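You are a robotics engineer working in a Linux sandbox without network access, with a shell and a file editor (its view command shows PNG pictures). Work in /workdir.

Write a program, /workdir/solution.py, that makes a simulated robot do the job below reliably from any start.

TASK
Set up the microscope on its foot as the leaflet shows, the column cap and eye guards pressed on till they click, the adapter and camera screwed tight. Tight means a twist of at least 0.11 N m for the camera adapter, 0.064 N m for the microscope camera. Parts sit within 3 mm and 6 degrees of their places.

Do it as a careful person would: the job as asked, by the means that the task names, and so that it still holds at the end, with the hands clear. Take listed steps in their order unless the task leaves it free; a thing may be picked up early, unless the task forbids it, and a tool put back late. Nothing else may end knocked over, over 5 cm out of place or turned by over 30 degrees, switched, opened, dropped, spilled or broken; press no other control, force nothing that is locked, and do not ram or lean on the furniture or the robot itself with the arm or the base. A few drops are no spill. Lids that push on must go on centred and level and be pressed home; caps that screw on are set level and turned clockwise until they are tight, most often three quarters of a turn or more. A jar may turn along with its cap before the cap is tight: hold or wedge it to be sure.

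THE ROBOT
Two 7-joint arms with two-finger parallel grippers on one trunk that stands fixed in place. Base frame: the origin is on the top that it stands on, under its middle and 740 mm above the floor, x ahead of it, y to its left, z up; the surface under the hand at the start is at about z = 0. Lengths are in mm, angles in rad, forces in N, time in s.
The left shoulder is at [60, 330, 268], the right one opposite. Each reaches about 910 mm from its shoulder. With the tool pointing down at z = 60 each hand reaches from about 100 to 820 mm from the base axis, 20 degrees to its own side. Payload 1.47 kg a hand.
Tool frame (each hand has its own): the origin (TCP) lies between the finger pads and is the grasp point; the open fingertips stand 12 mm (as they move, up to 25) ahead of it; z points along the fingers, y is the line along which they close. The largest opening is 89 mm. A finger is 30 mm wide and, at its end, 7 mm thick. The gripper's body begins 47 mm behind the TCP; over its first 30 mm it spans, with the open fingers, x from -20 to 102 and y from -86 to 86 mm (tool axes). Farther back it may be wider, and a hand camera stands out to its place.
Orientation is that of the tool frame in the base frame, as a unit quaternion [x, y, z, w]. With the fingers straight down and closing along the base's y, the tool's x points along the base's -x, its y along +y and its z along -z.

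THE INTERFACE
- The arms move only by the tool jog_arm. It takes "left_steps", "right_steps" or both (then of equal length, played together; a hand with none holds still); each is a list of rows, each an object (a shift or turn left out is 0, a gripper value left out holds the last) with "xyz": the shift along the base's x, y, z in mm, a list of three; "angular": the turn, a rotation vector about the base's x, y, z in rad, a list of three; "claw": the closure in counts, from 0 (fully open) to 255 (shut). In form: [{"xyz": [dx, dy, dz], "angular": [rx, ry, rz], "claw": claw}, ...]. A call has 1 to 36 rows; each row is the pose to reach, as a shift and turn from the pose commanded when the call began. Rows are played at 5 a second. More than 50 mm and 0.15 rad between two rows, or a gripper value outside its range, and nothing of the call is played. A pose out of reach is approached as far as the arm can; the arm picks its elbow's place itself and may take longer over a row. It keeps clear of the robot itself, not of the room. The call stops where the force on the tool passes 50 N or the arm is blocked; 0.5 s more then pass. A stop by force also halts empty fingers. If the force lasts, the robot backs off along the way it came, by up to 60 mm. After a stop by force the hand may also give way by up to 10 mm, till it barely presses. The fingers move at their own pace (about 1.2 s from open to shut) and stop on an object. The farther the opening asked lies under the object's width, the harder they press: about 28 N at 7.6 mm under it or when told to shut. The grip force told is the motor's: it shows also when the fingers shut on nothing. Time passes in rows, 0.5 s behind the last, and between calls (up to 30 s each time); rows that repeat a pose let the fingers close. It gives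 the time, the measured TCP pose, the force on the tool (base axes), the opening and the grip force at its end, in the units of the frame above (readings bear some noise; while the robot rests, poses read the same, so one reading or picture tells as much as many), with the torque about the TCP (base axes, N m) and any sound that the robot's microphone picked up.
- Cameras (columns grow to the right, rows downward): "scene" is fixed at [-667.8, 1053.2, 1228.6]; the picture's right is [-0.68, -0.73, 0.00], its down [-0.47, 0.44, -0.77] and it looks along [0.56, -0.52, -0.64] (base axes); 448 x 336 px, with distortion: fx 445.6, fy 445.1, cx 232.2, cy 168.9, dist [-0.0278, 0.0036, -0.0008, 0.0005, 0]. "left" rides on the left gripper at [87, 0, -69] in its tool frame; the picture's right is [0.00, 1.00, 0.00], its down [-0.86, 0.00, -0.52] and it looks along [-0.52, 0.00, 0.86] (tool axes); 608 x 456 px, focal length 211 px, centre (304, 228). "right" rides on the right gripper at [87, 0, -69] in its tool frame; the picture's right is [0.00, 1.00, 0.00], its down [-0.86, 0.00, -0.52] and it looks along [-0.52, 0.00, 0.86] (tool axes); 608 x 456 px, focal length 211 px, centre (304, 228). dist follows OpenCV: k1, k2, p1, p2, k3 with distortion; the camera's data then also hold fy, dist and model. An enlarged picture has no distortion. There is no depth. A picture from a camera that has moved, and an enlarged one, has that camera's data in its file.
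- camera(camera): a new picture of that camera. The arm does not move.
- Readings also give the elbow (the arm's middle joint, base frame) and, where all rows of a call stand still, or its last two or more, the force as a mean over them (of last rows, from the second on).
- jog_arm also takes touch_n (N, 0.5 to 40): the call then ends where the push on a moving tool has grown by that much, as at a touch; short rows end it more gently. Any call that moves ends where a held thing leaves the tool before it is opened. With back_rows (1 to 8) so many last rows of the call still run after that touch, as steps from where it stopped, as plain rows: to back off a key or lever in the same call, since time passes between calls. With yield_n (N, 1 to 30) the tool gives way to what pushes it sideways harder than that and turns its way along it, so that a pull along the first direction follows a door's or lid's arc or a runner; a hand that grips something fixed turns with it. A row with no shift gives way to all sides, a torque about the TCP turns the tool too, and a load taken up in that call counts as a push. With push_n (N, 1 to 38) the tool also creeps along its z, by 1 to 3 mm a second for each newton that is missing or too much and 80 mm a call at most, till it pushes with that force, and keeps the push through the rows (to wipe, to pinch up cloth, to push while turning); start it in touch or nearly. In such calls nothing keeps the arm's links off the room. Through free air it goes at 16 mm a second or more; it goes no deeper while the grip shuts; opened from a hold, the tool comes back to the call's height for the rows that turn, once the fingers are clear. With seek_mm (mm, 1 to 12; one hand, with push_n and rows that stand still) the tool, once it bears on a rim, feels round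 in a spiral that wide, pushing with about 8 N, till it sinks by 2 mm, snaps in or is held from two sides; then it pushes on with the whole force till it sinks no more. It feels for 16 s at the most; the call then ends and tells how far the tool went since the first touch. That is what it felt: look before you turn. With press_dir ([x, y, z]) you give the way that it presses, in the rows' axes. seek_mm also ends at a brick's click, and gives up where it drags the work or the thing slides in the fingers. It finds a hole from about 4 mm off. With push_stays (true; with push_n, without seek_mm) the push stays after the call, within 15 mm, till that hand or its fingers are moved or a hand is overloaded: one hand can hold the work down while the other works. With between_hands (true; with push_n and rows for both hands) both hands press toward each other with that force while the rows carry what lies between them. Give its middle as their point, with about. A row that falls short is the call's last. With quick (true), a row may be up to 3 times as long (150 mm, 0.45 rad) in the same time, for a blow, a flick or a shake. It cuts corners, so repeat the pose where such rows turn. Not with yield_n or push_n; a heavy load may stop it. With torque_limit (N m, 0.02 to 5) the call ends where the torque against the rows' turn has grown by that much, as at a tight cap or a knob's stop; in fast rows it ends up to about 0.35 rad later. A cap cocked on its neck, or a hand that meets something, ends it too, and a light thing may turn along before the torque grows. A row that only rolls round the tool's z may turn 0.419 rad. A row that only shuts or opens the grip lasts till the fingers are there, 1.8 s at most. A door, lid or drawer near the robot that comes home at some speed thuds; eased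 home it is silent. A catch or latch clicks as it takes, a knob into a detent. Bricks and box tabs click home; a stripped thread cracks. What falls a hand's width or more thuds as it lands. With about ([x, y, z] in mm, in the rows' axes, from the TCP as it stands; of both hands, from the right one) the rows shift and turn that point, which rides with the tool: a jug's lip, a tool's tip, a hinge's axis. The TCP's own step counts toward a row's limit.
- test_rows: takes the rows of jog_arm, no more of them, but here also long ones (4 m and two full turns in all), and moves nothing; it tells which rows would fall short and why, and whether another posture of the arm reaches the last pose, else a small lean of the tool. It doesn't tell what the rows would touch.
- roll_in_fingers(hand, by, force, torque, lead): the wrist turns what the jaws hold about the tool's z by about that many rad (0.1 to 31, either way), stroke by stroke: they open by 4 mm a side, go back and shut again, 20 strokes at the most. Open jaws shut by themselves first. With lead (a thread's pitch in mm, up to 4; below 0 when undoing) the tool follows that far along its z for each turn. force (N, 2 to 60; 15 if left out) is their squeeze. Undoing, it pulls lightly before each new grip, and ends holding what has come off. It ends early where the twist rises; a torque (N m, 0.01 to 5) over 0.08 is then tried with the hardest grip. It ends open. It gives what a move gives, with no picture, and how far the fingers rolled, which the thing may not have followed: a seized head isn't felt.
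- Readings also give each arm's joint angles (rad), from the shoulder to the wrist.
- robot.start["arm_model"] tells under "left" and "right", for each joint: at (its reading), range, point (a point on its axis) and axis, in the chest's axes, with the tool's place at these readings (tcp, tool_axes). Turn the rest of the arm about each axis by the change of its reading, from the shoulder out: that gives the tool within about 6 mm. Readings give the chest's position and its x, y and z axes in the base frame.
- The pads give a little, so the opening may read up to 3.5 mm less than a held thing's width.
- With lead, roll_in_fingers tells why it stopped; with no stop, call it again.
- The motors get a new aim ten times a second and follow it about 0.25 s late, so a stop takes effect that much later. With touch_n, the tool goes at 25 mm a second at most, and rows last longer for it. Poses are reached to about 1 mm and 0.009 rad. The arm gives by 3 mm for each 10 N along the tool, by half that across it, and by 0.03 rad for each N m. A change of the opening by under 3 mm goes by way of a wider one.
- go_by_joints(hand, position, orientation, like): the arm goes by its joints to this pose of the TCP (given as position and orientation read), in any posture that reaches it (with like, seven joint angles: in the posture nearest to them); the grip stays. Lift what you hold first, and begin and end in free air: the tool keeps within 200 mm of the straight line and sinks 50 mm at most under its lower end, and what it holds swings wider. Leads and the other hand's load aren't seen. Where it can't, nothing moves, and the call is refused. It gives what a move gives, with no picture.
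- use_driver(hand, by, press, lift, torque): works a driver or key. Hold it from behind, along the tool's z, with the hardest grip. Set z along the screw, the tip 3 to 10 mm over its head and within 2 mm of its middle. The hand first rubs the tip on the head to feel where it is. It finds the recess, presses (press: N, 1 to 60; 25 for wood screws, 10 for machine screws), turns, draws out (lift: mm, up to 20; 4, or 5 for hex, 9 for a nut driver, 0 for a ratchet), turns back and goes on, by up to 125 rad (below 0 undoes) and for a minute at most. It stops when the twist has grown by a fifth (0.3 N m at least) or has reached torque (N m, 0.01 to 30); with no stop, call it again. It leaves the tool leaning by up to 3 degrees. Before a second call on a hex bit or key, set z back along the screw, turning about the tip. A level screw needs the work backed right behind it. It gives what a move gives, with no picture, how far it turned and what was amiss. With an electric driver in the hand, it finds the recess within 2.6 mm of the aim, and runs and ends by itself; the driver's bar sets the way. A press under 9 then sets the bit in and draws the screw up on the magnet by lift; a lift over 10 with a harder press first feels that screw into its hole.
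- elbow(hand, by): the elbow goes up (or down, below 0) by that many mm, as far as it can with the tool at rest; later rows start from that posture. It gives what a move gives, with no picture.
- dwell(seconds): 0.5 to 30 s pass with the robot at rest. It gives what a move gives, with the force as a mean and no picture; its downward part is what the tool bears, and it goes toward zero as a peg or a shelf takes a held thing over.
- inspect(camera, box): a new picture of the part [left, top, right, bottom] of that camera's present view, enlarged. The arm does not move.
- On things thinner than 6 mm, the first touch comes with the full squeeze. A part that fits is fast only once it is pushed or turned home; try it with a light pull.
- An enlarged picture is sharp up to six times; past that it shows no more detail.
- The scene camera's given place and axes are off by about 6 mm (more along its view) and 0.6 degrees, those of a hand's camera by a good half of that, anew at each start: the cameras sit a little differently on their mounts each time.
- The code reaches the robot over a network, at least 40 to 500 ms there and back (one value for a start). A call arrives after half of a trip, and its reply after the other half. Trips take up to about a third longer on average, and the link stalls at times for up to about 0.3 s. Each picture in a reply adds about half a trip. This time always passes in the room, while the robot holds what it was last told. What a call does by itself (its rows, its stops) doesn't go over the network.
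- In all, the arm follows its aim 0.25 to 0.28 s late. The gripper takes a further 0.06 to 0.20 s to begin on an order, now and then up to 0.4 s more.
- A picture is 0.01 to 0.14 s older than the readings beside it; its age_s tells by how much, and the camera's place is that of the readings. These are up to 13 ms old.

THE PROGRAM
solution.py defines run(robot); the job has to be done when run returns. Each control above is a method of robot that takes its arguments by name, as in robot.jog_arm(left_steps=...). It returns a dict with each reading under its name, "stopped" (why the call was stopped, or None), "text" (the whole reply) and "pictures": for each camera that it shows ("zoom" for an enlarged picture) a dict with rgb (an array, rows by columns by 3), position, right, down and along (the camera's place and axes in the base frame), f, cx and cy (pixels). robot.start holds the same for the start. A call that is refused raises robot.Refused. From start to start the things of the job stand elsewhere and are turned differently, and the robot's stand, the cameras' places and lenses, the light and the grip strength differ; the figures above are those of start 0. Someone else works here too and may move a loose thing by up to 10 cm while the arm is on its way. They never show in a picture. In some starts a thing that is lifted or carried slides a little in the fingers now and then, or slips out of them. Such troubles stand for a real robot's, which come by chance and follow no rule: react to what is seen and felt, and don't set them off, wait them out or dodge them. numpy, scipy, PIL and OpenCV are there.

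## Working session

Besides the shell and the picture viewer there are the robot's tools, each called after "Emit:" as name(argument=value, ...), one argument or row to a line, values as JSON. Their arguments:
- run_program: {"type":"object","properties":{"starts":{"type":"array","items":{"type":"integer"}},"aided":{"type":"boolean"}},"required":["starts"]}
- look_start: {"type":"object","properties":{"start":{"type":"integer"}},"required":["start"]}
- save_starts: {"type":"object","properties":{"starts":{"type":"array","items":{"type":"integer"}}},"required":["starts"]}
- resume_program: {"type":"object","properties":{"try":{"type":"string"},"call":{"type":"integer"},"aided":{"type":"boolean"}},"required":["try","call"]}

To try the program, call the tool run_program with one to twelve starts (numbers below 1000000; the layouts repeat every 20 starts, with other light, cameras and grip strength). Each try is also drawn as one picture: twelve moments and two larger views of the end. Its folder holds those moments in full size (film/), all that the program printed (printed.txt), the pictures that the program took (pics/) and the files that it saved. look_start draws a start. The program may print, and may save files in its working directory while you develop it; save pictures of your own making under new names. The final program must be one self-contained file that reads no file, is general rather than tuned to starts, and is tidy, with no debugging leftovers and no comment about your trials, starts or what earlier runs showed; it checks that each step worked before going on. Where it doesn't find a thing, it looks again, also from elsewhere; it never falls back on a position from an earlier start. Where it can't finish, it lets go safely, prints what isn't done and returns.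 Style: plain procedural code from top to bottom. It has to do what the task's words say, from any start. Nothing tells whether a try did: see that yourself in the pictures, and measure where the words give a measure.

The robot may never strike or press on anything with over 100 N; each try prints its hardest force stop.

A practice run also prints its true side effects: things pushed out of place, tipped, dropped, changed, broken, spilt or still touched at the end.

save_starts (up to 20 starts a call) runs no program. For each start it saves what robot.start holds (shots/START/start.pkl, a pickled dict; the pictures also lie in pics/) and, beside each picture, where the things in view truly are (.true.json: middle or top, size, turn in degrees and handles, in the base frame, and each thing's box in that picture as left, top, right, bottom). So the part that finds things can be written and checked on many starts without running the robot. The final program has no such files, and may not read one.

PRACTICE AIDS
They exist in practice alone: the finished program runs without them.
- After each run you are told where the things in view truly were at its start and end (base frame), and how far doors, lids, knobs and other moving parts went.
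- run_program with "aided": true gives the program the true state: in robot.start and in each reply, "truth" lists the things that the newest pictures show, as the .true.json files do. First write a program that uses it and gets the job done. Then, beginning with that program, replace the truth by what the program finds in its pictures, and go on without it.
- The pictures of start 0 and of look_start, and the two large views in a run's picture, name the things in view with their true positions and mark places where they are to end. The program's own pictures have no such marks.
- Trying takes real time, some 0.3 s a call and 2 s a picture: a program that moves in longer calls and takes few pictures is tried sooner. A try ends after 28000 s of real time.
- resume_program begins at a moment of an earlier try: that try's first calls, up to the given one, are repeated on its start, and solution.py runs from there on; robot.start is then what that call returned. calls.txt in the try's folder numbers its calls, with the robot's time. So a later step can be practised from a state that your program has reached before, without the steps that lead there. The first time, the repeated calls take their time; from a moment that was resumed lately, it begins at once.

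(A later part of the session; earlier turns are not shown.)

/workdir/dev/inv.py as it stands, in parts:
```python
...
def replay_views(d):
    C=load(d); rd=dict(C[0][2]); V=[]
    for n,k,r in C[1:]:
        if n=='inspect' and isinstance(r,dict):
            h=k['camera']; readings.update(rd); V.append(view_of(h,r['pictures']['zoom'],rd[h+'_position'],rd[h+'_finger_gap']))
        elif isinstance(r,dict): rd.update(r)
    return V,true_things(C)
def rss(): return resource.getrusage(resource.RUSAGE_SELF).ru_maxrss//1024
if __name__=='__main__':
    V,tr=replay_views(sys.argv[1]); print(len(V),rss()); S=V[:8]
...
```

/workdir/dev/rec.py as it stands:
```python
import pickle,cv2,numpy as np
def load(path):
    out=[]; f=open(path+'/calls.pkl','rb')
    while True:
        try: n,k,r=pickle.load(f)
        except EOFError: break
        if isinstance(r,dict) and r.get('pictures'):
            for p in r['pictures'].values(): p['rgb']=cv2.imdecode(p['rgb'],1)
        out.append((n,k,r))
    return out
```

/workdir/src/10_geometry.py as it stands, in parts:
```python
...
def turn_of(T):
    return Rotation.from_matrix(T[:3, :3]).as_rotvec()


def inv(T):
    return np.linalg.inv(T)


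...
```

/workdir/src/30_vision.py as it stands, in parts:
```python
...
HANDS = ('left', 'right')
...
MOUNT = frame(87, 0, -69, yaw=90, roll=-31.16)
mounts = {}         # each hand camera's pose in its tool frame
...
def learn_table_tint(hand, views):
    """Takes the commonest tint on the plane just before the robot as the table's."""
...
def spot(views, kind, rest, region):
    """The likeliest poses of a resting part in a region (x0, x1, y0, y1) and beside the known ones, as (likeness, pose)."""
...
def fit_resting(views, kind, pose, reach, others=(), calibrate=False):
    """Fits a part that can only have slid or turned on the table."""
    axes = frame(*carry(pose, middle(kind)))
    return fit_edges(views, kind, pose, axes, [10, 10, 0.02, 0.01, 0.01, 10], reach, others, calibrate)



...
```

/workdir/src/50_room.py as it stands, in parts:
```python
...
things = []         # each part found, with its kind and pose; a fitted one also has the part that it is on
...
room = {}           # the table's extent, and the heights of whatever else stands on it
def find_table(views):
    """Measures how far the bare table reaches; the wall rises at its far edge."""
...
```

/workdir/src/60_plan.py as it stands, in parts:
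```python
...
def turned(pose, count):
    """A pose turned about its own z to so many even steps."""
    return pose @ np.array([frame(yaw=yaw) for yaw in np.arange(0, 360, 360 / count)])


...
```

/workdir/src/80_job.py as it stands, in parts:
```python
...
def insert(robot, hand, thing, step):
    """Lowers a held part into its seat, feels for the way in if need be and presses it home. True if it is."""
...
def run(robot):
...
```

```bash
cd /workdir && sed -n '/STEP/,$p' runs/019_start44/log.txt | grep -v -E "elbow|travel.*True" | cut -c1-170 | head -32; echo ======43;  sed -n '/STEP 6/,$p' runs/019_start43/log.txt | grep -v -E "elbow|travel.*True" | cut -c1-190 | head -48
```

```text
50 t132 STEP 1 clamp 20:29:36 cpu 52 rss 217
50 t132 PLAN clamp 0.65 left [0.0, 0.0, 26.3][-0.0, 0.0, 180.0] None
54 t174 seen clamp [355.7, 217.1, -0.1][94.1, 0.0, 0.0] 0.71 (0.93 0.16)
57 t182 gripped [-0.05, 0.93, -0.34] 54.1 27.4 [0.3, -0.6, -0.8]
61 t195 travel left [352.6, -137.9, 58.0][-93.1, -0.0, -179.9] False stopped in row 1 (left hand): the held thing left the tool; the commanded pose is now the measured on
61 t195 LOST [348.5, -136.5, 66.4][-93.5, 0.4, -0.4] 0.1 stopped in row 1 (left hand): the held thing left the tool; the commanded pose is now the measured one
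64 t199   measured foot [-0.3, 0.5, 0.5][0.1, -0.3, -0.2] 0.72
64 t199   seated clamp [2.2, -3.6, 3.6][-0.3, -4.1, 1.1] 0.32
90 t274 recognise clamp [36.1, 17.7, 40.0][95.5, 89.9, 99.3] 0.22 4
91 t274 recognise clamp [-76.7, -105.1, 0.0][90.0, 0.0, -0.0] 0.34 2
92 t274 recognise clamp [-28.5, -19.4, 40.0][-40.6, 89.9, 102.2] 0.33 1
103 t312 recognise clamp [445.6, 204.2, 39.9][-39.4, 89.9, 88.8] 0.15 1
118 t363 recognise clamp [24.8, 33.7, -0.0][157.4, -0.0, -0.0] 0.11 1
123 t375 recognise clamp [459.2, 206.4, 40.0][6.6, 89.9, 100.8] 0.22 1
129 t394 recognise clamp [261.4, -771.3, 40.0][127.1, 89.9, 100.5] 0.11 2
144 t443 recognise clamp [515.5, -787.2, 27.0][-62.1, -0.1, -90.0] 0.03 2
166 t507 recognise clamp [486.2, 890.7, 15.0][-46.9, 0.0, 180.0] 0.11 1
193 t588 recognise clamp [29.5, 38.0, 27.0][-84.4, -0.0, -90.0] 0.17 4
194 t588 recognise clamp [-31.0, -17.0, 40.0][-39.5, 89.9, 104.7] 0.29 1
195 t588 recognise clamp [-76.7, -105.7, 0.0][90.0, -0.0, 0.0] 0.35 1
199 t599 recognise clamp [462.4, 192.5, 40.0][-72.1, 89.9, 90.0] 0.15 1
224 t671 recognise clamp [266.5, -775.4, 39.9][76.8, 89.9, 86.2] 0.2 2
228 t681 recognise clamp [509.7, -758.9, 40.0][115.6, 89.9, 90.0] 0.02 2
264 t797 END real 1175 cpu 194 rss 220
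======43
141 t389 STEP 6 sleeve 20:34:07 cpu 71 rss 209
141 t389 PLAN sleeve 0.78 left [-0.0, -0.0, 49.0][-0.0, 0.0, 180.0] None
143 t397 seen sleeve [484.3, 174.7, 0.0][-0.9, 0.0, 0.0] 0.94 (0.57 0.7)
146 t406 gripped [0.63, 0.27, 0.14] 36.6 28.1 [-0.6, -0.5, 1.1]
151 t416   held sleeve [0.2, -0.3, -0.2][0.1, -0.4, 0.0] 0.86
151 t416   measured foot [-0.3, 0.4, -0.2][0.1, -0.1, -0.0] 0.77
151 t416   measured column [0.4, -0.3, 0.6][0.6, -0.1, 0.1] 0.93
153 t420 aligned [0.71, -0.37, 137.21] [-0.35, 0.92, -0.3] [0.01, -0.0, 0.01] 36.6 
155 t427 touch [0.12, 0.13, 48.02] [0.19, -0.21, -0.3] [-0.0, -0.01, 0.01] 36.6 
155 t427 RELEASE [377.0, 197.0, 127.4][-87.3, -0.2, 0.3] 36.6 
158 t430   measured foot [-0.0, -0.4, 1.3][-0.1, -0.3, -0.1] 0.79
158 t430   measured column [0.7, 0.3, -0.3][-0.1, 0.1, 0.0] 0.94
158 t430   seated sleeve [-0.3, 0.1, -2.1][-1.1, 0.1, 0.1] 0.95
158 t430 STEP 7 bracket 20:35:00 cpu 75 rss 209
158 t430 PLAN bracket 0.53 left [0.0, -47.0, 26.8][-90.0, 0.0, 180.0] None
160 t438 seen bracket [463.0, 350.6, 0.0][74.6, 0.0, -0.0] 0.8 (0.51 0.13)
162 t446 gripped [-0.55, 0.16, 0.78] 76.0 27.4 [1.8, -0.1, 0.1]
167 t458   held bracket [-0.0, -0.3, -1.5][-0.0, 1.2, -0.1] 0.73
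167 t458   measured foot [0.0, 1.3, -0.7][0.0, 0.2, -0.9] 0.77
167 t458   measured column [-0.1, -0.1, -0.0][-0.0, -0.0, 0.0] 0.77
171 t466 aligned [0.57, 0.42, 101.68] [-1.0, 0.21, -3.79] [-0.05, -0.01, -0.02] 76.0 
172 t468 touch [-0.09, 0.26, 90.24] [-0.12, -0.13, -4.0] [-0.05, 0.02, 0.01] 76.0 stopped in row 9 (left hand): the force on the tool changed by as much as was asked; the commanded pose now 
173 t471 push [0.01, 0.61, 90.31] [1.22, 0.3, 2.7] [0.16, 0.1, 0.05] 76.0 
174 t484 seek [-0.67, -3.55, 2.98] [1.97, -0.32, -4.21] [0.02, 0.0, -0.07] 76.0 the left tool went since the first touch: [-3.5, 0.9, -83.8]
175 t484   held bracket [0.3, -0.1, 0.4][0.1, -2.0, 0.1] 0.67
179 t493   held bracket [0.3, -0.0, -0.4][-0.0, -0.9, -0.0] 0.71
179 t493   measured foot [-0.2, -0.3, -0.9][-0.1, -0.3, 0.4] 0.74
179 t493   measured column [0.7, -3.1, -0.3][-1.9, -0.8, 1.1] 0.57
180 t496 aligned [-0.04, 0.17, 101.13] [0.43, 0.66, -3.62] [-0.06, -0.02, -0.02] 76.0 
181 t499 touch [0.85, 0.18, 85.98] [-0.41, -0.54, -4.89] [-0.03, -0.01, -0.03] 76.0 stopped in row 10 (left hand): the force on the tool changed by as much as was asked; the commanded pose n
182 t502 push [0.56, 1.38, 80.35] [1.66, 2.59, 0.94] [0.24, -0.08, 0.17] 76.0 
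183 t504 push [0.78, 1.16, 78.95] [1.69, 3.59, 1.83] [0.3, -0.02, 0.18] 76.0 
184 t507 push [0.78, 1.36, 78.65] [0.59, 1.92, 2.97] [0.29, -0.01, 0.21] 76.0 
185 t522 seek [2.3, 1.42, 73.08] [-0.33, -2.0, -0.28] [-0.21, -0.05, -0.02] 76.0 the left tool went since the first touch: [2.0, -2.7, -2.8] | stopped in row 7 (left hand): it sank and bears
186 t522   held bracket [0.9, -0.0, 0.3][-0.1, -4.4, 0.1] 0.73
189 t526   held bracket [-0.7, -0.0, 1.0][0.1, 2.2, 0.1] 0.72
189 t526   measured foot [0.3, -0.3, -0.2][-0.0, 0.2, 0.0] 0.79
189 t526   measured column [-0.0, -0.0, 0.0][0.0, 0.0, -0.0] 0.0
194 t543   held bracket [-0.0, 0.2, -1.2][-0.1, 1.7, 0.0] 0.74
195 t545 set down bracket [595.8, 223.7, 37.8][-149.9, -0.2, -1.8] stopped in row 2 (left hand): the force on the tool changed by as much as was asked; the commanded pose now lies on the row
197 t549 PLAN bracket 0.16 left [0.0, -47.0, 26.8][90.0, 0.0, 180.0] None
200 t557 seen bracket [593.7, 227.8, 0.0][-149.8, 0.0, -0.0] 0.24 (5.52 0.22)
202 t557 recognise bracket [740.7, 287.2, 37.7][-110.8, 90.0, -108.2] 0.18 9
203 t557 recognise bracket [739.2, 344.1, 51.0][3.6, -63.7, -179.6] 0.09 8
204 t557 recognise bracket [583.8, 248.9, 20.2][-159.2, -0.1, -90.0] 0.4 6
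208 t582 recognise bracket [588.6, 256.7, 66.6][-162.6, 0.0, 155.6] 0.27 13
209 t582 recognise bracket [648.9, 91.8, 51.4][88.7, 63.3, 179.7] 0.2 3
210 t582 recognise bracket [790.5, 378.7, 37.7][150.7, -90.0, -179.9] 0.04 3
```

```bash
cd /workdir && for s in 41 42 45 47 51; do echo "=== $s"; awk '/STEP/{k=$5} /PLAN/{n[k]++; if(n[k]>1) print} /MISSED|LOST|recognise|untangled|REFUSED|False|seek/{print}' runs/019_start$s/log.txt | cut -c1-135 | grep -v "PLAN \(lamp\|eyepiece\|guard\) [01]\.[0-9]* .*None$" | head -40; done
```

```text
=== 41
102 t257 seek [-0.43, 0.19, 0.8] [-0.3, -0.85, -0.9] [-0.04, 0.02, 0.04] 31.5 the left tool went since the first touch: [-0.3, 0.9, -11
105 t260 PLAN lamp 3.44 left [1.8, 0.0, 30.6][-0.0, 30.0, 180.0] (lamp [324.9, 225.1, 0.0][-45.0, 0.0, 0.0])
110 t271 recognise lamp [-58.8, 517.8, 18.1][-152.9, 30.0, -90.0] 0.46 20
111 t271 recognise lamp [-86.6, 440.8, 17.3][16.5, -76.5, -179.1] 0.26 2
112 t271 recognise lamp [-36.5, 565.9, 24.9][86.3, -31.5, -116.1] 0.39 5
114 t300 travel left [159.5, 449.2, 215.0][180.0, 0.0, 180.0] False None [-4.54, 0.65, 0.5] [-1.16, -1.3, 0.09, 2.9, 0.16, 1.56, 1.55]
116 t304 untangled left [240.3, 620.5, 400.1][89.9, 0.2, -179.8] [-0.98, -0.42, -0.02, 1.96, -0.01, 1.61, 0.56]
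121 t310 recognise lamp [348.4, 363.3, 24.7][-145.4, -31.1, 115.6] 0.22 1
122 t310 recognise lamp [11.5, 372.3, -0.0][97.0, -0.0, -0.0] 0.29 1
123 t310 recognise lamp [25.4, 375.7, 12.3][8.4, 75.9, 1.0] 0.29 2
128 t327 recognise lamp [-55.9, 541.0, 19.5][14.3, -0.3, -101.2] 0.21 13
129 t327 recognise lamp [-63.2, 357.1, 0.0][3.5, 0.0, -0.0] 0.18 10
130 t327 recognise lamp [-63.4, 428.2, 0.0][-4.1, 0.0, 0.0] 0.23 7
134 t349 recognise lamp [-50.0, 518.8, 24.9][81.2, -31.5, -116.1] 0.18 9
135 t349 recognise lamp [-46.6, 388.9, 12.3][-178.7, 75.9, 1.0] 0.16 10
136 t349 recognise lamp [-50.7, 579.1, 24.9][66.4, -31.5, -116.1] 0.14 5
141 t373 recognise lamp [455.0, 454.7, -0.0][-171.0, -0.0, 0.0] 0.24 3
142 t373 recognise lamp [471.5, 615.2, 19.5][153.7, 0.3, 101.1] 0.32 10
143 t373 recognise lamp [470.4, 547.9, 24.8][134.1, -31.1, 115.7] 0.19 3
148 t392 recognise lamp [-47.5, 224.1, 12.3][178.8, 75.9, 0.9] 0.17 14
149 t392 recognise lamp [-47.1, 54.3, 24.7][-77.7, -31.1, 115.6] 0.23 5
150 t392 recognise lamp [-50.4, 253.4, 19.5][-92.7, 0.3, 101.1] 0.15 9
156 t420 recognise lamp [293.2, 874.9, 24.9][-146.8, -31.5, -116.1] 0.44 4
162 t437 recognise lamp [446.2, 433.7, 0.0][-106.7, -0.0, -0.0] 0.14 1
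163 t437 recognise lamp [567.0, 240.9, 24.8][-158.6, -31.1, 115.7] 0.35 7
169 t456 recognise lamp [465.5, 571.6, 19.5][49.8, 0.3, 101.1] 0.2 11
170 t456 recognise lamp [467.7, 630.4, 24.9][-150.8, -31.6, -116.1] 0.22 7
171 t456 recognise lamp [469.0, 731.7, 24.8][82.6, -31.1, 115.7] 0.2 3
178 t488 recognise lamp [-54.3, 119.7, 24.8][-77.7, -31.1, 115.7] 0.13 13
179 t488 recognise lamp [-54.2, 112.1, 24.8][-156.4, -31.1, 115.7] 0.13 4
180 t488 recognise lamp [-57.9, 154.5, 24.8][173.6, -31.1, 115.7] 0.19 7
186 t511 recognise lamp [500.8, 667.5, 24.8][-46.1, -31.0, 115.6] 0.27 5
187 t511 recognise lamp [482.7, 554.4, 18.1][15.6, 30.0, -90.0] 0.3 3
188 t511 recognise lamp [476.9, 467.0, 18.1][152.5, 30.0, -90.0] 0.15 1
193 t526 recognise lamp [301.4, -123.3, 12.3][87.6, 75.9, 1.0] 0.21 1
194 t526 recognise lamp [487.6, 81.7, 19.4][-145.4, -0.3, -101.1] 0.34 4
198 t538 recognise lamp [568.9, 251.1, 0.0][-134.3, -0.0, 0.0] 0.83 29
217 t595 seek [0.31, 0.41, -0.03] [0.94, 1.33, 1.8] [0.04, -0.07, -0.01] 31.5 the left tool went since the first touch: [-0.3, 1.1, -11
233 t644 seek [4.61, 0.0, 1.05] [1.05, -4.41, 7.6] [-0.21, -0.13, -0.16] 26.0 the left tool went since the first touch: [1.0, 3.1, -0.7
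276 t741 seek [0.69, -0.16, -4.17] [-0.88, -1.54, -2.3] [-0.02, -0.01, -0.0] 76.2 the left tool went since the first touch: [0.0, -0.8,
=== 42
43 t114 travel left [156.1, -129.1, 215.0][-0.0, 0.0, 180.0] False None [31.81, -1.32, 1.0] [0.62, 0.05, 0.69, 2.03, -0.04, 1.07, -1.29
45 t118 untangled left [238.9, 620.2, 399.8][90.1, 0.2, -180.0] [-0.98, -0.43, -0.02, 1.96, -0.01, 1.61, 0.56]
51 t132 travel left [196.1, -129.1, 215.0][180.0, 0.0, 180.0] False None [-39.49, -1.22, 0.5] [-0.4, -0.08, 1.74, 2.06, 0.09, 1.06, 1.2
53 t136 untangled left [239.7, 619.8, 400.1][90.2, 0.1, -179.8] [-1.0, -0.43, -0.01, 1.96, -0.01, 1.61, 0.56]
65 t194 MISSED clamp None [0.93, -0.21, -0.17] 0.0
67 t198 PLAN clamp 0.42 left [0.0, 0.0, 26.3][-0.0, 0.0, 180.0] None
73 t207 recognise clamp [284.4, 4.8, 0.0][74.4, -0.0, 0.0] 0.84 13
73 t207 PLAN clamp 0.82 left [0.0, 0.0, 26.3][-0.0, 0.0, 180.0] None
119 t311 travel left [119.4, -160.5, 76.5][-164.5, -0.4, -179.9] False None [3.45, 1.17, 36.25] [1.22, 0.23, 0.23, 2.12, -0.06, 0.8, -1
121 t312 REFUSED go_by_joints it found no way there; nothing moved
122 t314 untangled left [122.8, -159.7, 124.1][-164.6, -0.4, -179.9] [1.22, 0.21, 0.23, 2.1, -0.06, 0.83, -1.39]
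123 t315 travel left [119.4, -160.5, 76.5][-164.5, -0.4, -179.9] False None [3.35, 0.77, 47.65] [1.22, 0.21, 0.23, 2.1, -0.06, 0.83, -1
139 t352 travel left [120.3, -160.2, 76.8][15.5, 0.8, 179.9] False None [6.47, 3.19, 65.95] [1.24, 0.17, 0.19, 2.09, -0.03, 0.88, 1.73]
141 t357 untangled left [239.4, 619.9, 399.7][90.1, -0.2, 180.0] [-0.99, -0.43, -0.02, 1.96, -0.01, 1.61, 0.56]
143 t366 travel left [120.3, -160.2, 76.8][15.5, 0.8, 179.9] False None [0.67, 0.09, 225.95] [0.16, 0.18, 1.38, 1.77, -0.17, 1.33, 1.84
151 t381 PLAN lamp 2.03 right [0.0, 0.0, 36.6][0.0, 15.0, 180.0] None
256 t616 seek [0.06, -2.94, 69.62] [-1.51, 1.93, -2.59] [0.09, 0.11, -0.02] 75.9 the right tool went since the first touch: [0.5, -1.6,
267 t637 seek [0.36, -0.64, 31.4] [-0.57, 0.17, -3.2] [0.02, 0.04, 0.02] 75.9 the right tool went since the first touch: [-0.8, -1.0, -
279 t661 seek [-0.05, -0.47, 31.37] [-0.15, 0.55, -2.0] [-0.04, 0.02, -0.06] 75.9 the right tool went since the first touch: [-0.3, -1.
288 t682 PLAN bracket 1.02 left [-0.0, -47.0, 26.8][-90.0, 0.0, 180.0] None
309 t752 seek [0.64, -2.23, 70.76] [-1.76, 3.08, 2.79] [0.04, -0.0, 0.66] 76.0 the left tool went since the first touch: [-0.2, 0.5, -2
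318 t783 seek [0.12, -2.47, 66.93] [-6.41, -0.4, 4.3] [0.05, 0.16, 0.13] 76.0 the left tool went since the first touch: [1.2, 0.0, -4.1
407 t976 PLAN eyepiece 2.83 right [10.7, 2.9, 52.1][15.0, 30.0, 180.0] None
443 t1062 PLAN guard 2.81 right [0.0, 1.6, 28.9][-90.0, 15.0, 180.0] (guard [470.0, 90.0, 0.0][45.0, 0.0, 0.0])
=== 45
189 t460 seek [0.24, -1.14, 67.38] [1.33, 0.83, -1.5] [-0.1, -0.01, 0.21] 75.8 the right tool went since the first touch: [-4.3, -1.2, 
200 t490 seek [0.17, 0.33, 34.83] [0.38, 0.24, -2.0] [0.07, 0.02, -0.02] 75.8 the right tool went since the first touch: [-1.2, -0.6, -
211 t514 seek [0.15, -1.22, 78.45] [0.75, 0.77, -2.19] [-0.06, 0.04, 0.06] 75.8 the right tool went since the first touch: [-4.3, -1.6,
220 t529 PLAN bracket 2.68 right [-0.0, -47.0, 26.8][90.0, 0.0, 180.0] None
304 t696 seek [-0.63, 1.06, -1.02] [0.32, -0.62, -1.29] [0.01, 0.01, -0.02] 54.0 the right tool went since the first touch: [-0.7, 0.8,
360 t794 PLAN guard 3.51 right [-0.0, -4.8, 30.4][-90.0, 30.0, -180.0] (guard [410.0, -140.0, 0.0][45.0, 0.0, 0.0])
=== 47
122 t300 seek [0.74, -0.15, -0.63] [0.7, -0.1, -0.0] [0.02, -0.03, 0.03] 31.5 the left tool went since the first touch: [-0.6, 1.7, -12
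182 t418 seek [-1.41, -4.17, 64.19] [1.89, 0.5, -2.51] [0.1, 0.02, -0.11] 76.0 the left tool went since the first touch: [-2.9, 3.5, -0
194 t443 seek [-0.98, -0.98, 28.96] [-0.53, 0.91, -1.18] [0.06, -0.04, 0.12] 76.0 the left tool went since the first touch: [-0.2, 1.3,
204 t462 PLAN bracket 0.23 left [-0.0, -47.0, 26.8][90.0, 0.0, 180.0] None
258 t597 seek [1.22, -2.0, 1.03] [-0.48, 3.0, 1.64] [-0.01, 0.05, 0.08] 53.8 the left tool went since the first touch: [-1.8, -0.4, -1.
305 t705 PLAN eyepiece 2.96 right [-0.0, -11.1, 52.1][-90.0, 30.0, 180.0] None
346 t804 PLAN guard 3.16 right [-0.0, -4.8, 30.4][-90.0, 30.0, -180.0] (guard [380.0, 160.0, 0.0][45.0, 0.0, 0.0])
443 t1056 recognise camera [321.9, -343.0, -0.0][50.1, -0.0, -0.0] 0.74 26
443 t1056 PLAN camera 0.55 right [-0.0, -0.0, 39.0][180.0, 0.0, 180.0] None
=== 51
50 t151 travel left [138.0, -109.0, 101.3][12.5, -0.0, -180.0] False None [60.81, -73.81, 113.43] [0.86, 0.24, 0.5, 1.82, -0.13, 1.12, 
52 t156 untangled left [241.0, 619.9, 400.3][90.2, -0.1, 179.8] [-0.99, -0.43, -0.02, 1.96, -0.01, 1.61, 0.57]
126 t290 seek [-0.04, 0.11, 0.13] [-1.27, 0.4, -0.01] [-0.01, 0.03, 0.0] 31.4 the left tool went since the first touch: [-0.8, 1.9, -12
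193 t424 seek [0.08, -2.24, 0.08] [1.57, -0.6, -2.1] [0.09, 0.16, 0.03] 76.0 the right tool went since the first touch: [0.6, -1.8, -83
302 t622 travel right [359.4, -220.3, 300.4][5.3, 36.2, -179.3] False stopped in row 3 (right hand): the held thing left the tool; the 
302 t622 LOST [389.0, -690.3, 76.3][6.5, -1.2, -1.0] 0.0 stopped in row 3 (right hand): the held thing left the tool; the commanded pos
306 t626 recognise guard [382.8, -683.2, -0.0][3.3, 0.0, 0.0] 0.95 9
```

```bash
cd /workdir && sed -n '/^105 /,/^112 /p' runs/019_start41/log.txt | cut -c1-170; cat > dev/pics.py <<'EOF'
import sys; sys.path.insert(0,'/workdir/dev')
from rec import load
import numpy as np,cv2,functools
ims=[]; L=functools.cache(load)
for a in sys.argv[1:]:
    if not a.isdigit(): run='/workdir/runs/'+a; continue
    p=list(L(run)[int(a)][2]['pictures'].values())[0]; im=cv2.resize(p['rgb'],(608,456)); im=np.uint8(255*(im/255.)**0.7)[...,::-1].copy()
    cv2.putText(im,run[-2:]+':'+a,(5,20),0,0.7,(0,255,255),2); ims.append(im)
n=3 if len(ims)>4 or len(ims)==3 else min(2,len(ims))
while len(ims)%n: ims.append(0*ims[0])
cv2.imwrite('/workdir/v/a.png',np.vstack([np.hstack(ims[i:i+n]) for i in range(0,len(ims),n)]))
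EOF
python dev/pics.py 019_start48 132 133 019_start41 108 109 019_start44 64 019_start50 62
```

```text
105 t260   measured foot [-0.4, 0.1, -0.1][0.0, -0.0, 0.0] 0.96
105 t260   seated lamp [-0.3, 0.2, 1.0][-0.5, 0.2, -0.0] 0.91
105 t260 STEP 4 lamp 20:32:24 cpu 71 rss 215
105 t260 PLAN lamp 3.44 left [1.8, 0.0, 30.6][-0.0, 30.0, 180.0] (lamp [324.9, 225.1, 0.0][-45.0, 0.0, 0.0])
107 t271 travel left [134.2, 448.1, 105.6][11.1, 30.0, -180.0] True None [0.11, 0.2, 0.42] [-0.48, -0.61, -0.18, 2.94, -0.32, 1.31, -0.24]
108 t271 seen lamp [132.6, 438.4, -0.0][7.2, 0.0, -0.0] 0.04 (9.36 3.88)
110 t271 recognise lamp [-58.8, 517.8, 18.1][-152.9, 30.0, -90.0] 0.46 20
111 t271 recognise lamp [-86.6, 440.8, 17.3][16.5, -76.5, -179.1] 0.26 2
112 t271 recognise lamp [-36.5, 565.9, 24.9][86.3, -31.5, -116.1] 0.39 5
```

View /workdir/v/a.png

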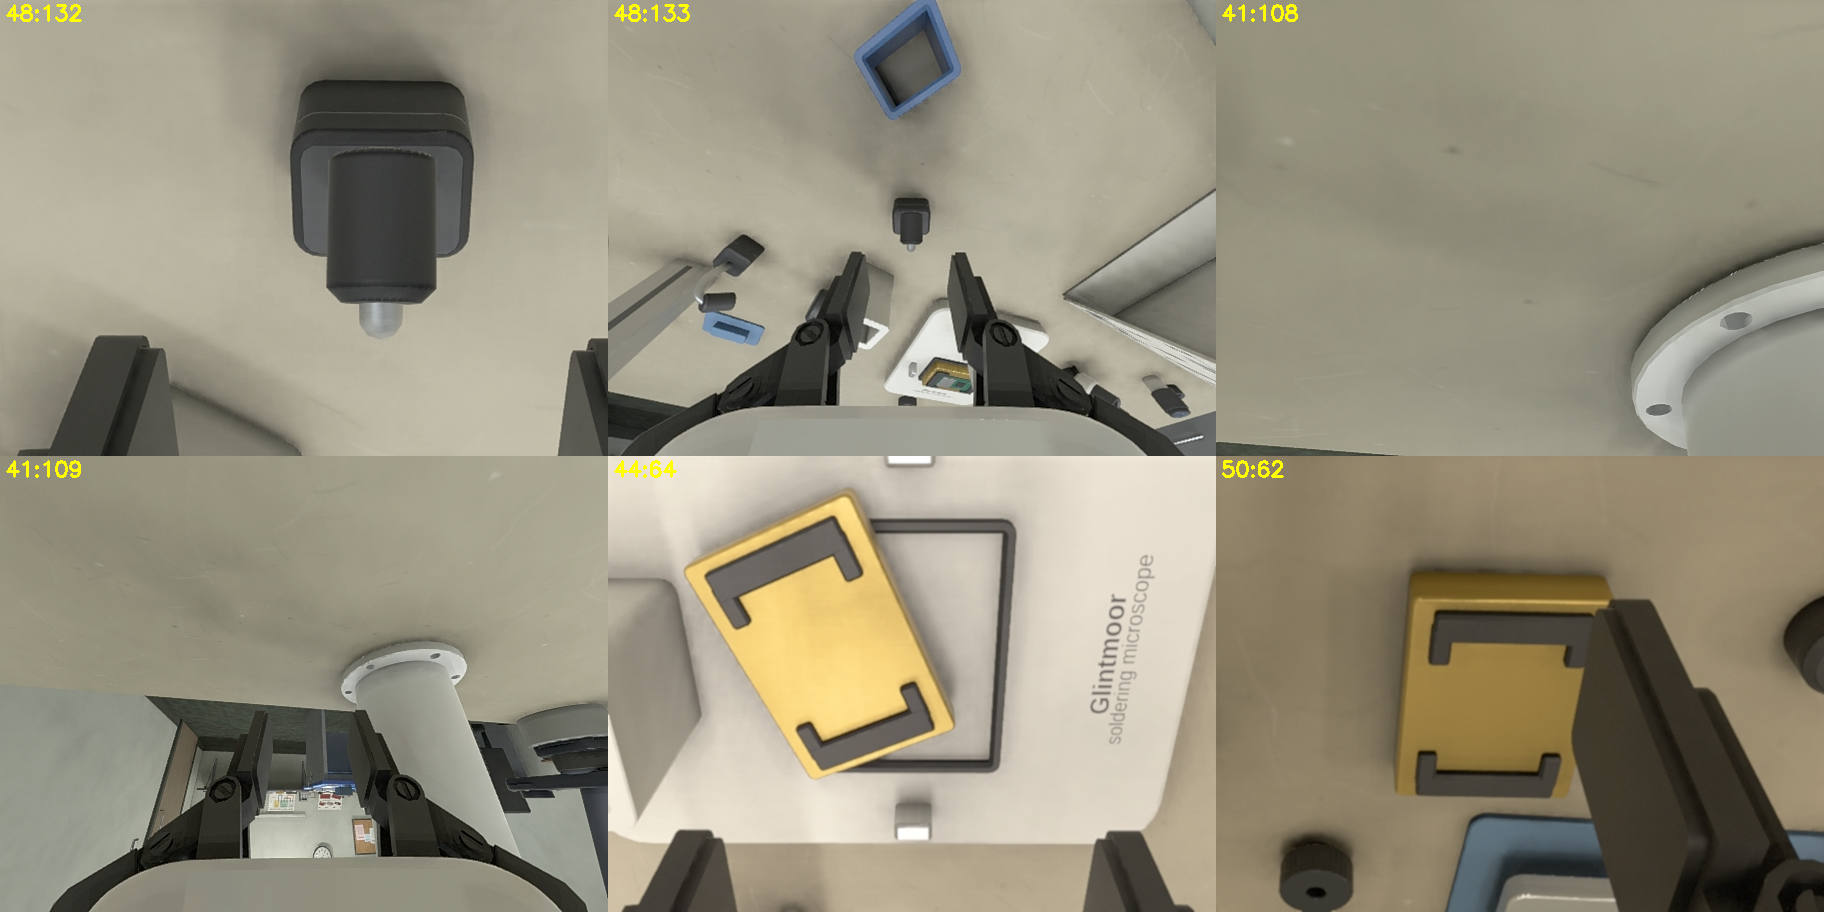

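```bash
cd /workdir && for s in 48 41; do grep -v elbow runs/019_start$s/log.txt | sed -n '1,/STEP 2/p' | grep -E "calibrated|lamp|recognise|travel.*215" | sed 's/(\(cap\|guard\|zoom\|head\|eyepiece\|sleeve\|adapter\|camera\|bracket\|column\|clamp\|board\) [^)]*)//g' | cut -c1-260; done; grep -E "STEP 3" -A6 runs/019_start41/log.txt | cut -c1-150; grep -h calibrated runs/019*/log.txt | cut -c1-200
```

```text
23 t58 travel right [381.7, -216.9, 215.0][-90.0, 0.0, 180.0] True None [1.48, -1.13, 0.4] [-0.55, -0.61, 0.77, 2.46, 0.45, 1.18, 1.51]
28 t69 travel right [381.7, -256.9, 215.0][90.0, 0.0, 180.0] True None [0.48, -0.13, 1.3] [0.56, -0.49, -0.3, 2.52, -0.16, 1.1, -1.21]
32 t78 travel right [381.7, -216.9, 215.0][-90.0, 0.0, 180.0] True None [-0.32, 0.07, 0.2] [0.03, -0.44, 0.28, 2.49, 0.13, 1.08, 1.8]
37 t93 travel left [391.7, -219.5, 215.0][-120.0, 0.0, -180.0] True None [-1.82, -1.85, 0.4] [0.57, 0.76, 0.78, 1.17, -0.52, 1.4, -0.8]
42 t104 travel left [371.7, -254.2, 215.0][60.0, 0.0, 180.0] True None [0.68, 0.59, 0.8] [1.16, 0.74, -0.15, 1.02, 0.11, 1.39, 2.08]
46 t113 travel left [391.7, -219.5, 215.0][-120.0, 0.0, -180.0] True None [1.18, 0.15, 0.2] [0.78, 0.67, 0.38, 1.18, -0.24, 1.34, -0.94]
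48 t114 calibrated [380.1, -237.5, 0.0][-78.4, -0.0, -0.0] 0.63 ([25.0, -3.2, 6.1][-1.9, -3.7, -0.4] [-3.2, -0.2, -9.0][-0.2, -0.2, 0.2])
48 t114 [-50.0, 740.0, -790.0, 995.0] ((foot [380.1, -237.5, 0.0][-78.4, -0.0, -0.0])  (lamp [548.1, -50.5, 0.0][31.4, -0.0, -0.0])        (lamp [547.9, -50.6, 0.0][32.1, -0.0, -0.0])    ) 
49 t146 travel left [390.1, -220.2, 215.0][-120.0, 0.0, -180.0] True None [0.8, -0.49, 0.4] [0.78, 0.65, 0.39, 1.2, -0.24, 1.32, -0.94]
52 t147 recognise column [555.9, -468.9, 21.4][0.5, 56.2, -90.0] 0.42 3
53 t147 recognise column [344.0, -105.8, 194.0][119.0, 0.0, 180.0] 0.27 2
54 t147 recognise column [492.0, -368.7, 21.4][-56.1, 56.3, -90.0] 0.13 1
56 t162 travel left [370.1, -254.8, 215.0][60.0, 0.0, 180.0] True None [-0.9, 0.35, 0.9] [1.17, 0.73, -0.16, 1.04, 0.11, 1.38, 2.09]
59 t163 recognise column [235.6, -248.3, 194.0][-14.6, 0.0, 180.0] 0.24 1
60 t163 recognise column [559.4, -259.7, 18.0][175.7, -89.9, -87.0] 0.59 4
62 t176 travel left [390.1, -220.2, 215.0][-120.0, 0.0, -180.0] True None [-0.0, 0.71, 0.1] [0.79, 0.66, 0.38, 1.19, -0.24, 1.34, -0.94]
66 t187 travel left [370.1, -254.8, 215.0][60.0, 0.0, 180.0] True None [1.1, 0.65, -0.2] [1.18, 0.74, -0.18, 1.03, 0.12, 1.38, 2.07]
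70 t199 travel left [370.0, -134.0, 215.0][180.0, 0.0, 180.0] True None [-0.2, -1.0, -0.4] [0.56, 0.34, 0.5, 1.68, -0.18, 1.16, -2.03]
73 t200 recognise sleeve [273.1, 36.0, 0.0][-0.4, 0.0, -0.0] 0.44 4
77 t221 travel right [360.0, -394.7, 215.0][-120.0, 0.0, -180.0] True None [0.6, 0.58, -1.0] [-0.27, -0.55, 0.06, 2.59, 0.03, 1.11, 1.86]
80 t229 travel right [600.0, -114.0, 215.0][-90.0, 0.0, 180.0] True None [2.7, -0.3, 2.1] [0.09, 0.41, 0.35, 1.56, -0.16, 1.2, 2.05]
83 t230 recognise sleeve [633.1, 5.9, 0.0][153.3, 0.0, 0.0] 0.91 15
83 t230 STEP 1 clamp 20:33:14 cpu 135 rss 222
83 t230 PLAN clamp 1.88 left [0.0, -0.0, 26.3][0.0, 0.0, 180.0] None
91 t268 PLAN clamp 2.3 right [1.4, -0.0, 29.7][180.0, 15.0, 180.0] None
97 t288 seen clamp [122.9, -175.7, -0.0][-149.9, 0.0, -0.0] 0.81 (1.01 0.15)
103 t301   held clamp [-0.2, -0.1, 0.3][-0.1, -0.1, 0.0] 0.85
111 t310   seated clamp [-0.9, -0.3, 0.0][0.2, -0.2, -0.1] 0.89
24 t66 travel right [386.7, 45.7, 215.0][180.0, 0.0, 180.0] True None [-0.44, -2.12, 1.3] [0.48, 0.1, 0.39, 1.96, -0.05, 1.08, -2.25]
28 t75 travel right [346.7, 45.7, 215.0][-0.0, 0.0, 180.0] True None [1.06, 0.08, -1.0] [0.58, 0.03, 0.34, 2.05, -0.01, 1.06, 0.92]
31 t82 travel right [366.7, 25.7, 215.0][90.0, 0.0, 180.0] True None [-0.14, -0.42, 0.3] [0.53, 0.01, 0.33, 2.07, -0.0, 1.06, -0.7]
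38 t103 travel left [384.1, 55.7, 215.0][-150.0, 0.0, -180.0] True None [-0.06, -1.82, -0.6] [0.55, -0.13, 0.15, 2.22, 0.02, 1.05, -1.93]
42 t113 travel left [349.4, 35.7, 215.0][30.0, 0.0, 180.0] True None [-0.12, -0.22, -0.8] [0.33, -0.2, 0.44, 2.27, 0.09, 1.04, 1.25]
46 t121 travel left [366.7, 65.7, 215.0][-90.0, 0.0, 180.0] True None [-0.24, -0.32, -0.1] [0.49, -0.21, 0.21, 2.3, 0.04, 1.04, -0.9]
48 t122 calibrated [367.2, 46.3, 0.0][-97.2, -0.0, -0.0] 0.79 ([-3.7, 0.5, 0.4][0.2, 0.3, 0.1] [0.5, -0.4, 4.4][-0.1, 0.0, -0.1])
48 t122 [-50.0, 735.0, -550.0, 995.0] ((foot [367.2, 46.3, 0.0][-97.2, -0.0, -0.0])           (lamp [132.4, 447.7, 0.0][11.3, 0.0, 0.0])     (lamp [132.5, 447.8, 0.0][11.1, 0.0, 0.0])) ()
48 t122 STEP 1 clamp 20:29:34 cpu 58 rss 215
48 t122 PLAN clamp 1.91 left [-1.4, 0.0, 29.7][-0.0, 15.0, 180.0] None
50 t157 seen clamp [196.5, 209.9, -0.0][-39.6, -0.0, 0.0] 0.77 (0.65 0.14)
57 t171   held clamp [0.1, 0.3, 0.2][0.1, -0.2, -0.0] 0.84
65 t182   seated clamp [0.8, -0.1, 0.0][0.0, 0.1, -0.0] 0.87
84 t218 STEP 3 lamp 20:31:22 cpu 66 rss 215
84 t218 PLAN lamp 2.95 left [6.1, -0.0, 38.1][0.0, 30.0, 180.0] None
85 t222 elbow left [-0.22, -0.04, 0.99, 2.44, 0.02, 0.74, 2.2] [86.0, 288.3, 560.6]
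87 t228 travel left [138.4, 448.9, 113.1][11.3, 30.0, -180.0] True None [0.1, -0.04, 0.52] [-0.52, -0.61, -0.13, 2.92, -0.28, 1.33, -0.26]
88 t228 seen lamp [132.7, 447.8, -0.0][11.0, 0.0, -0.0] 0.81 (0.29 0.32)
91 t236 gripped [0.1, 0.09, -0.55] 31.5 27.8 [0.3, 0.0, 1.0]
94 t244 travel left [359.7, 105.6, 78.8][-97.5, 29.4, -179.9] True None [-2.14, 1.78, -0.32] [0.32, 0.21, 0.54, 2.29, -0.55, 1.11, -0.47]
48 t116 calibrated [369.9, 149.8, 0.0][-89.9, -0.0, -0.0] 0.74 ([-0.5, 1.1, -0.0][-0.2, -0.4, -0.1] [1.6, -2.6, -4.9][0.1, -0.2, 0.1])
48 t122 calibrated [367.2, 46.3, 0.0][-97.2, -0.0, -0.0] 0.79 ([-3.7, 0.5, 0.4][0.2, 0.3, 0.1] [0.5, -0.4, 4.4][-0.1, 0.0, -0.1])
58 t149 calibrated [176.1, -129.2, 0.0][15.4, 0.0, 0.0] 0.77 ([1.4, 2.3, -8.9][-0.2, -0.0, 0.1] [-0.0, 0.0, -4.1][0.1, -0.1, 0.2])
48 t138 calibrated [297.0, 193.7, -0.0][-87.8, 0.0, -0.0] 0.8 ([2.5, 2.6, -1.1][0.3, -0.2, -0.1] [2.2, -2.4, -6.4][0.2, 0.2, -0.1])
50 t132 calibrated [367.7, -137.8, -0.0][-93.2, -0.0, -0.0] 0.77 ([2.0, 1.8, 1.5][-0.2, 0.2, 0.4] [0.1, -1.7, 0.7][-0.1, -0.0, -0.6])
50 t122 calibrated [401.2, -344.7, 0.0][-91.5, -0.0, -0.0] 0.76 ([5.5, 0.6, -3.0][0.5, 0.0, 0.2] [-0.8, -2.4, -4.5][0.0, 0.1, -0.1])
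50 t132 calibrated [349.2, -97.7, -0.0][-88.8, -0.0, -0.0] 0.79 ([1.9, 1.9, -4.9][-0.1, 0.2, 0.0] [2.9, -0.8, 10.8][0.2, 0.2, 0.2])
49 t121 calibrated [373.3, -38.2, -0.0][-89.7, -0.0, -0.0] 0.79 ([1.0, -1.2, -3.0][-0.2, -0.3, 0.3] [1.4, -0.1, -3.9][-0.4, -0.1, 0.2])
48 t114 calibrated [380.1, -237.5, 0.0][-78.4, -0.0, -0.0] 0.63 ([25.0, -3.2, 6.1][-1.9, -3.7, -0.4] [-3.2, -0.2, -9.0][-0.2, -0.2, 0.2])
49 t123 calibrated [392.2, 19.9, 0.0][-89.1, 0.0, -0.0] 0.78 ([1.2, 0.8, -2.8][0.0, 0.2, 0.1] [-1.5, -3.8, 1.1][0.4, 0.3, -0.3])
49 t128 calibrated [292.6, 66.8, 0.0][-88.4, -0.0, -0.0] 0.75 ([-0.2, -2.2, -3.2][0.1, -0.3, -0.3] [-0.9, -1.5, -0.6][0.3, -0.2, -0.0])
49 t116 calibrated [263.2, -259.4, 0.0][94.4, -0.0, -0.0] 0.8 ([0.2, 4.3, 8.0][0.1, -0.1, 0.2] [0.6, -2.7, 2.8][-0.2, 0.1, -0.1])
```

```bash
cd /workdir && cat > dev/cal.py <<'EOF'
from inv import *
def ms(): return [np.round(np.r_[(inv(MOUNT)@mounts[h])[:3,3],np.degrees(turn_of(inv(MOUNT)@mounts[h]))],1).tolist() for h in HANDS]
if __name__=='__main__':
  for d in sys.argv[1:]:
    V,tr=replay_views(d); S=V[:8]; near=V[8:14]; things.clear()
    for h in HANDS:
        mounts[h]=MOUNT; learn_table_tint(h,[v for v in S if v['hand']==h])
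    find_table(S); R=room['table']
    sp=spot(S,'foot',np.eye(4),R); print([(round(s,2),np.round(p[:2,3])) for s,p in sp[:2]])
    pose,s=fit_resting(S,'foot',sp[0][1],7,calibrate=True); print(np.round(pose[:2,3],1),s,ms())
    print([round(fit_resting([v],'foot',pose,1)[1],2) for v in S+near])
    pose=max(turned(pose,2),key=lambda p:fit_resting(near,'foot',p,7)[1])
    pose,s=fit_resting(near,'foot',pose,7,calibrate=True); print(np.round(pose[:2,3],1),s,ms())
    pose,s=fit_resting(near+S,'foot',pose,3,calibrate=True); print(np.round(pose[:2,3],1),s,ms())
    print([round(fit_resting([v],'foot',pose,1)[1],2) for v in S+near])
EOF
python dev/cal.py runs/019_start48 runs/018_start48
```

```text
[(np.float64(0.84), array([ 382., -235.])), (np.float64(0.7), array([ 628., -353.]))]
[ 381.7 -236.9] 0.5489751374582017 [[12.2, 1.8, 6.4, 0.1, -0.3, 0.5], [-0.1, -4.5, -4.5, -0.3, -0.5, -0.5]]
[np.float64(0.5), np.float64(0.71), np.float64(0.74), np.float64(0.0), np.float64(0.0), np.float64(0.59), np.float64(0.69), np.float64(0.73), np.float64(0.36), np.float64(0.5), np.float64(0.36), np.float64(0.09), np.float64(0.21), np.float64(0.1)]
[ 380.1 -237.5] 0.6113077441505778 [[28.3, -2.7, 7.1, -0.4, -4.3, -1.9], [-3.0, -0.3, -9.0, 0.2, -0.1, -0.5]]
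[ 380.1 -237.5] 0.6339132744908218 [[25.0, -3.2, 6.1, -0.5, -3.7, -2.0], [-3.2, -0.2, -9.0, 0.2, -0.2, -0.2]]
[np.float64(0.47), np.float64(0.74), np.float64(0.55), np.float64(0.0), np.float64(0.0), np.float64(0.86), np.float64(0.76), np.float64(0.35), np.float64(0.88), np.float64(0.86), np.float64(0.87), np.float64(0.36), np.float64(0.35), np.float64(0.38)]
[(np.float64(0.85), array([ 376., -235.])), (np.float64(0.71), array([ 628., -353.]))]
[ 377.5 -235.9] 0.6348686407567201 [[-1.1, 5.1, 0.3, 0.6, 0.1, -0.5], [3.1, 1.2, -7.6, 0.2, -0.6, -0.4]]
[np.float64(0.0), np.float64(0.61), np.float64(0.77), np.float64(0.0), np.float64(0.0), np.float64(0.88), np.float64(0.58), np.float64(0.72), np.float64(0.85), np.float64(0.25), np.float64(0.8), np.float64(0.23), np.float64(0.63), np.float64(0.25)]
[ 380.1 -237.5] 0.8386593839694491 [[1.2, 2.5, 3.4, 0.2, 0.1, -0.2], [-2.1, -0.4, -8.9, 0.2, -0.4, -0.1]]
[ 380.2 -237.5] 0.7966899781289416 [[1.2, 2.9, 3.5, 0.2, 0.2, -0.4], [-3.1, -0.3, -8.9, 0.2, -0.2, -0.1]]
[np.float64(0.46), np.float64(0.65), np.float64(0.75), np.float64(0.0), np.float64(0.0), np.float64(0.88), np.float64(0.76), np.float64(0.36), np.float64(0.88), np.float64(0.85), np.float64(0.87), np.float64(0.86), np.float64(0.83), np.float64(0.86)]
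```

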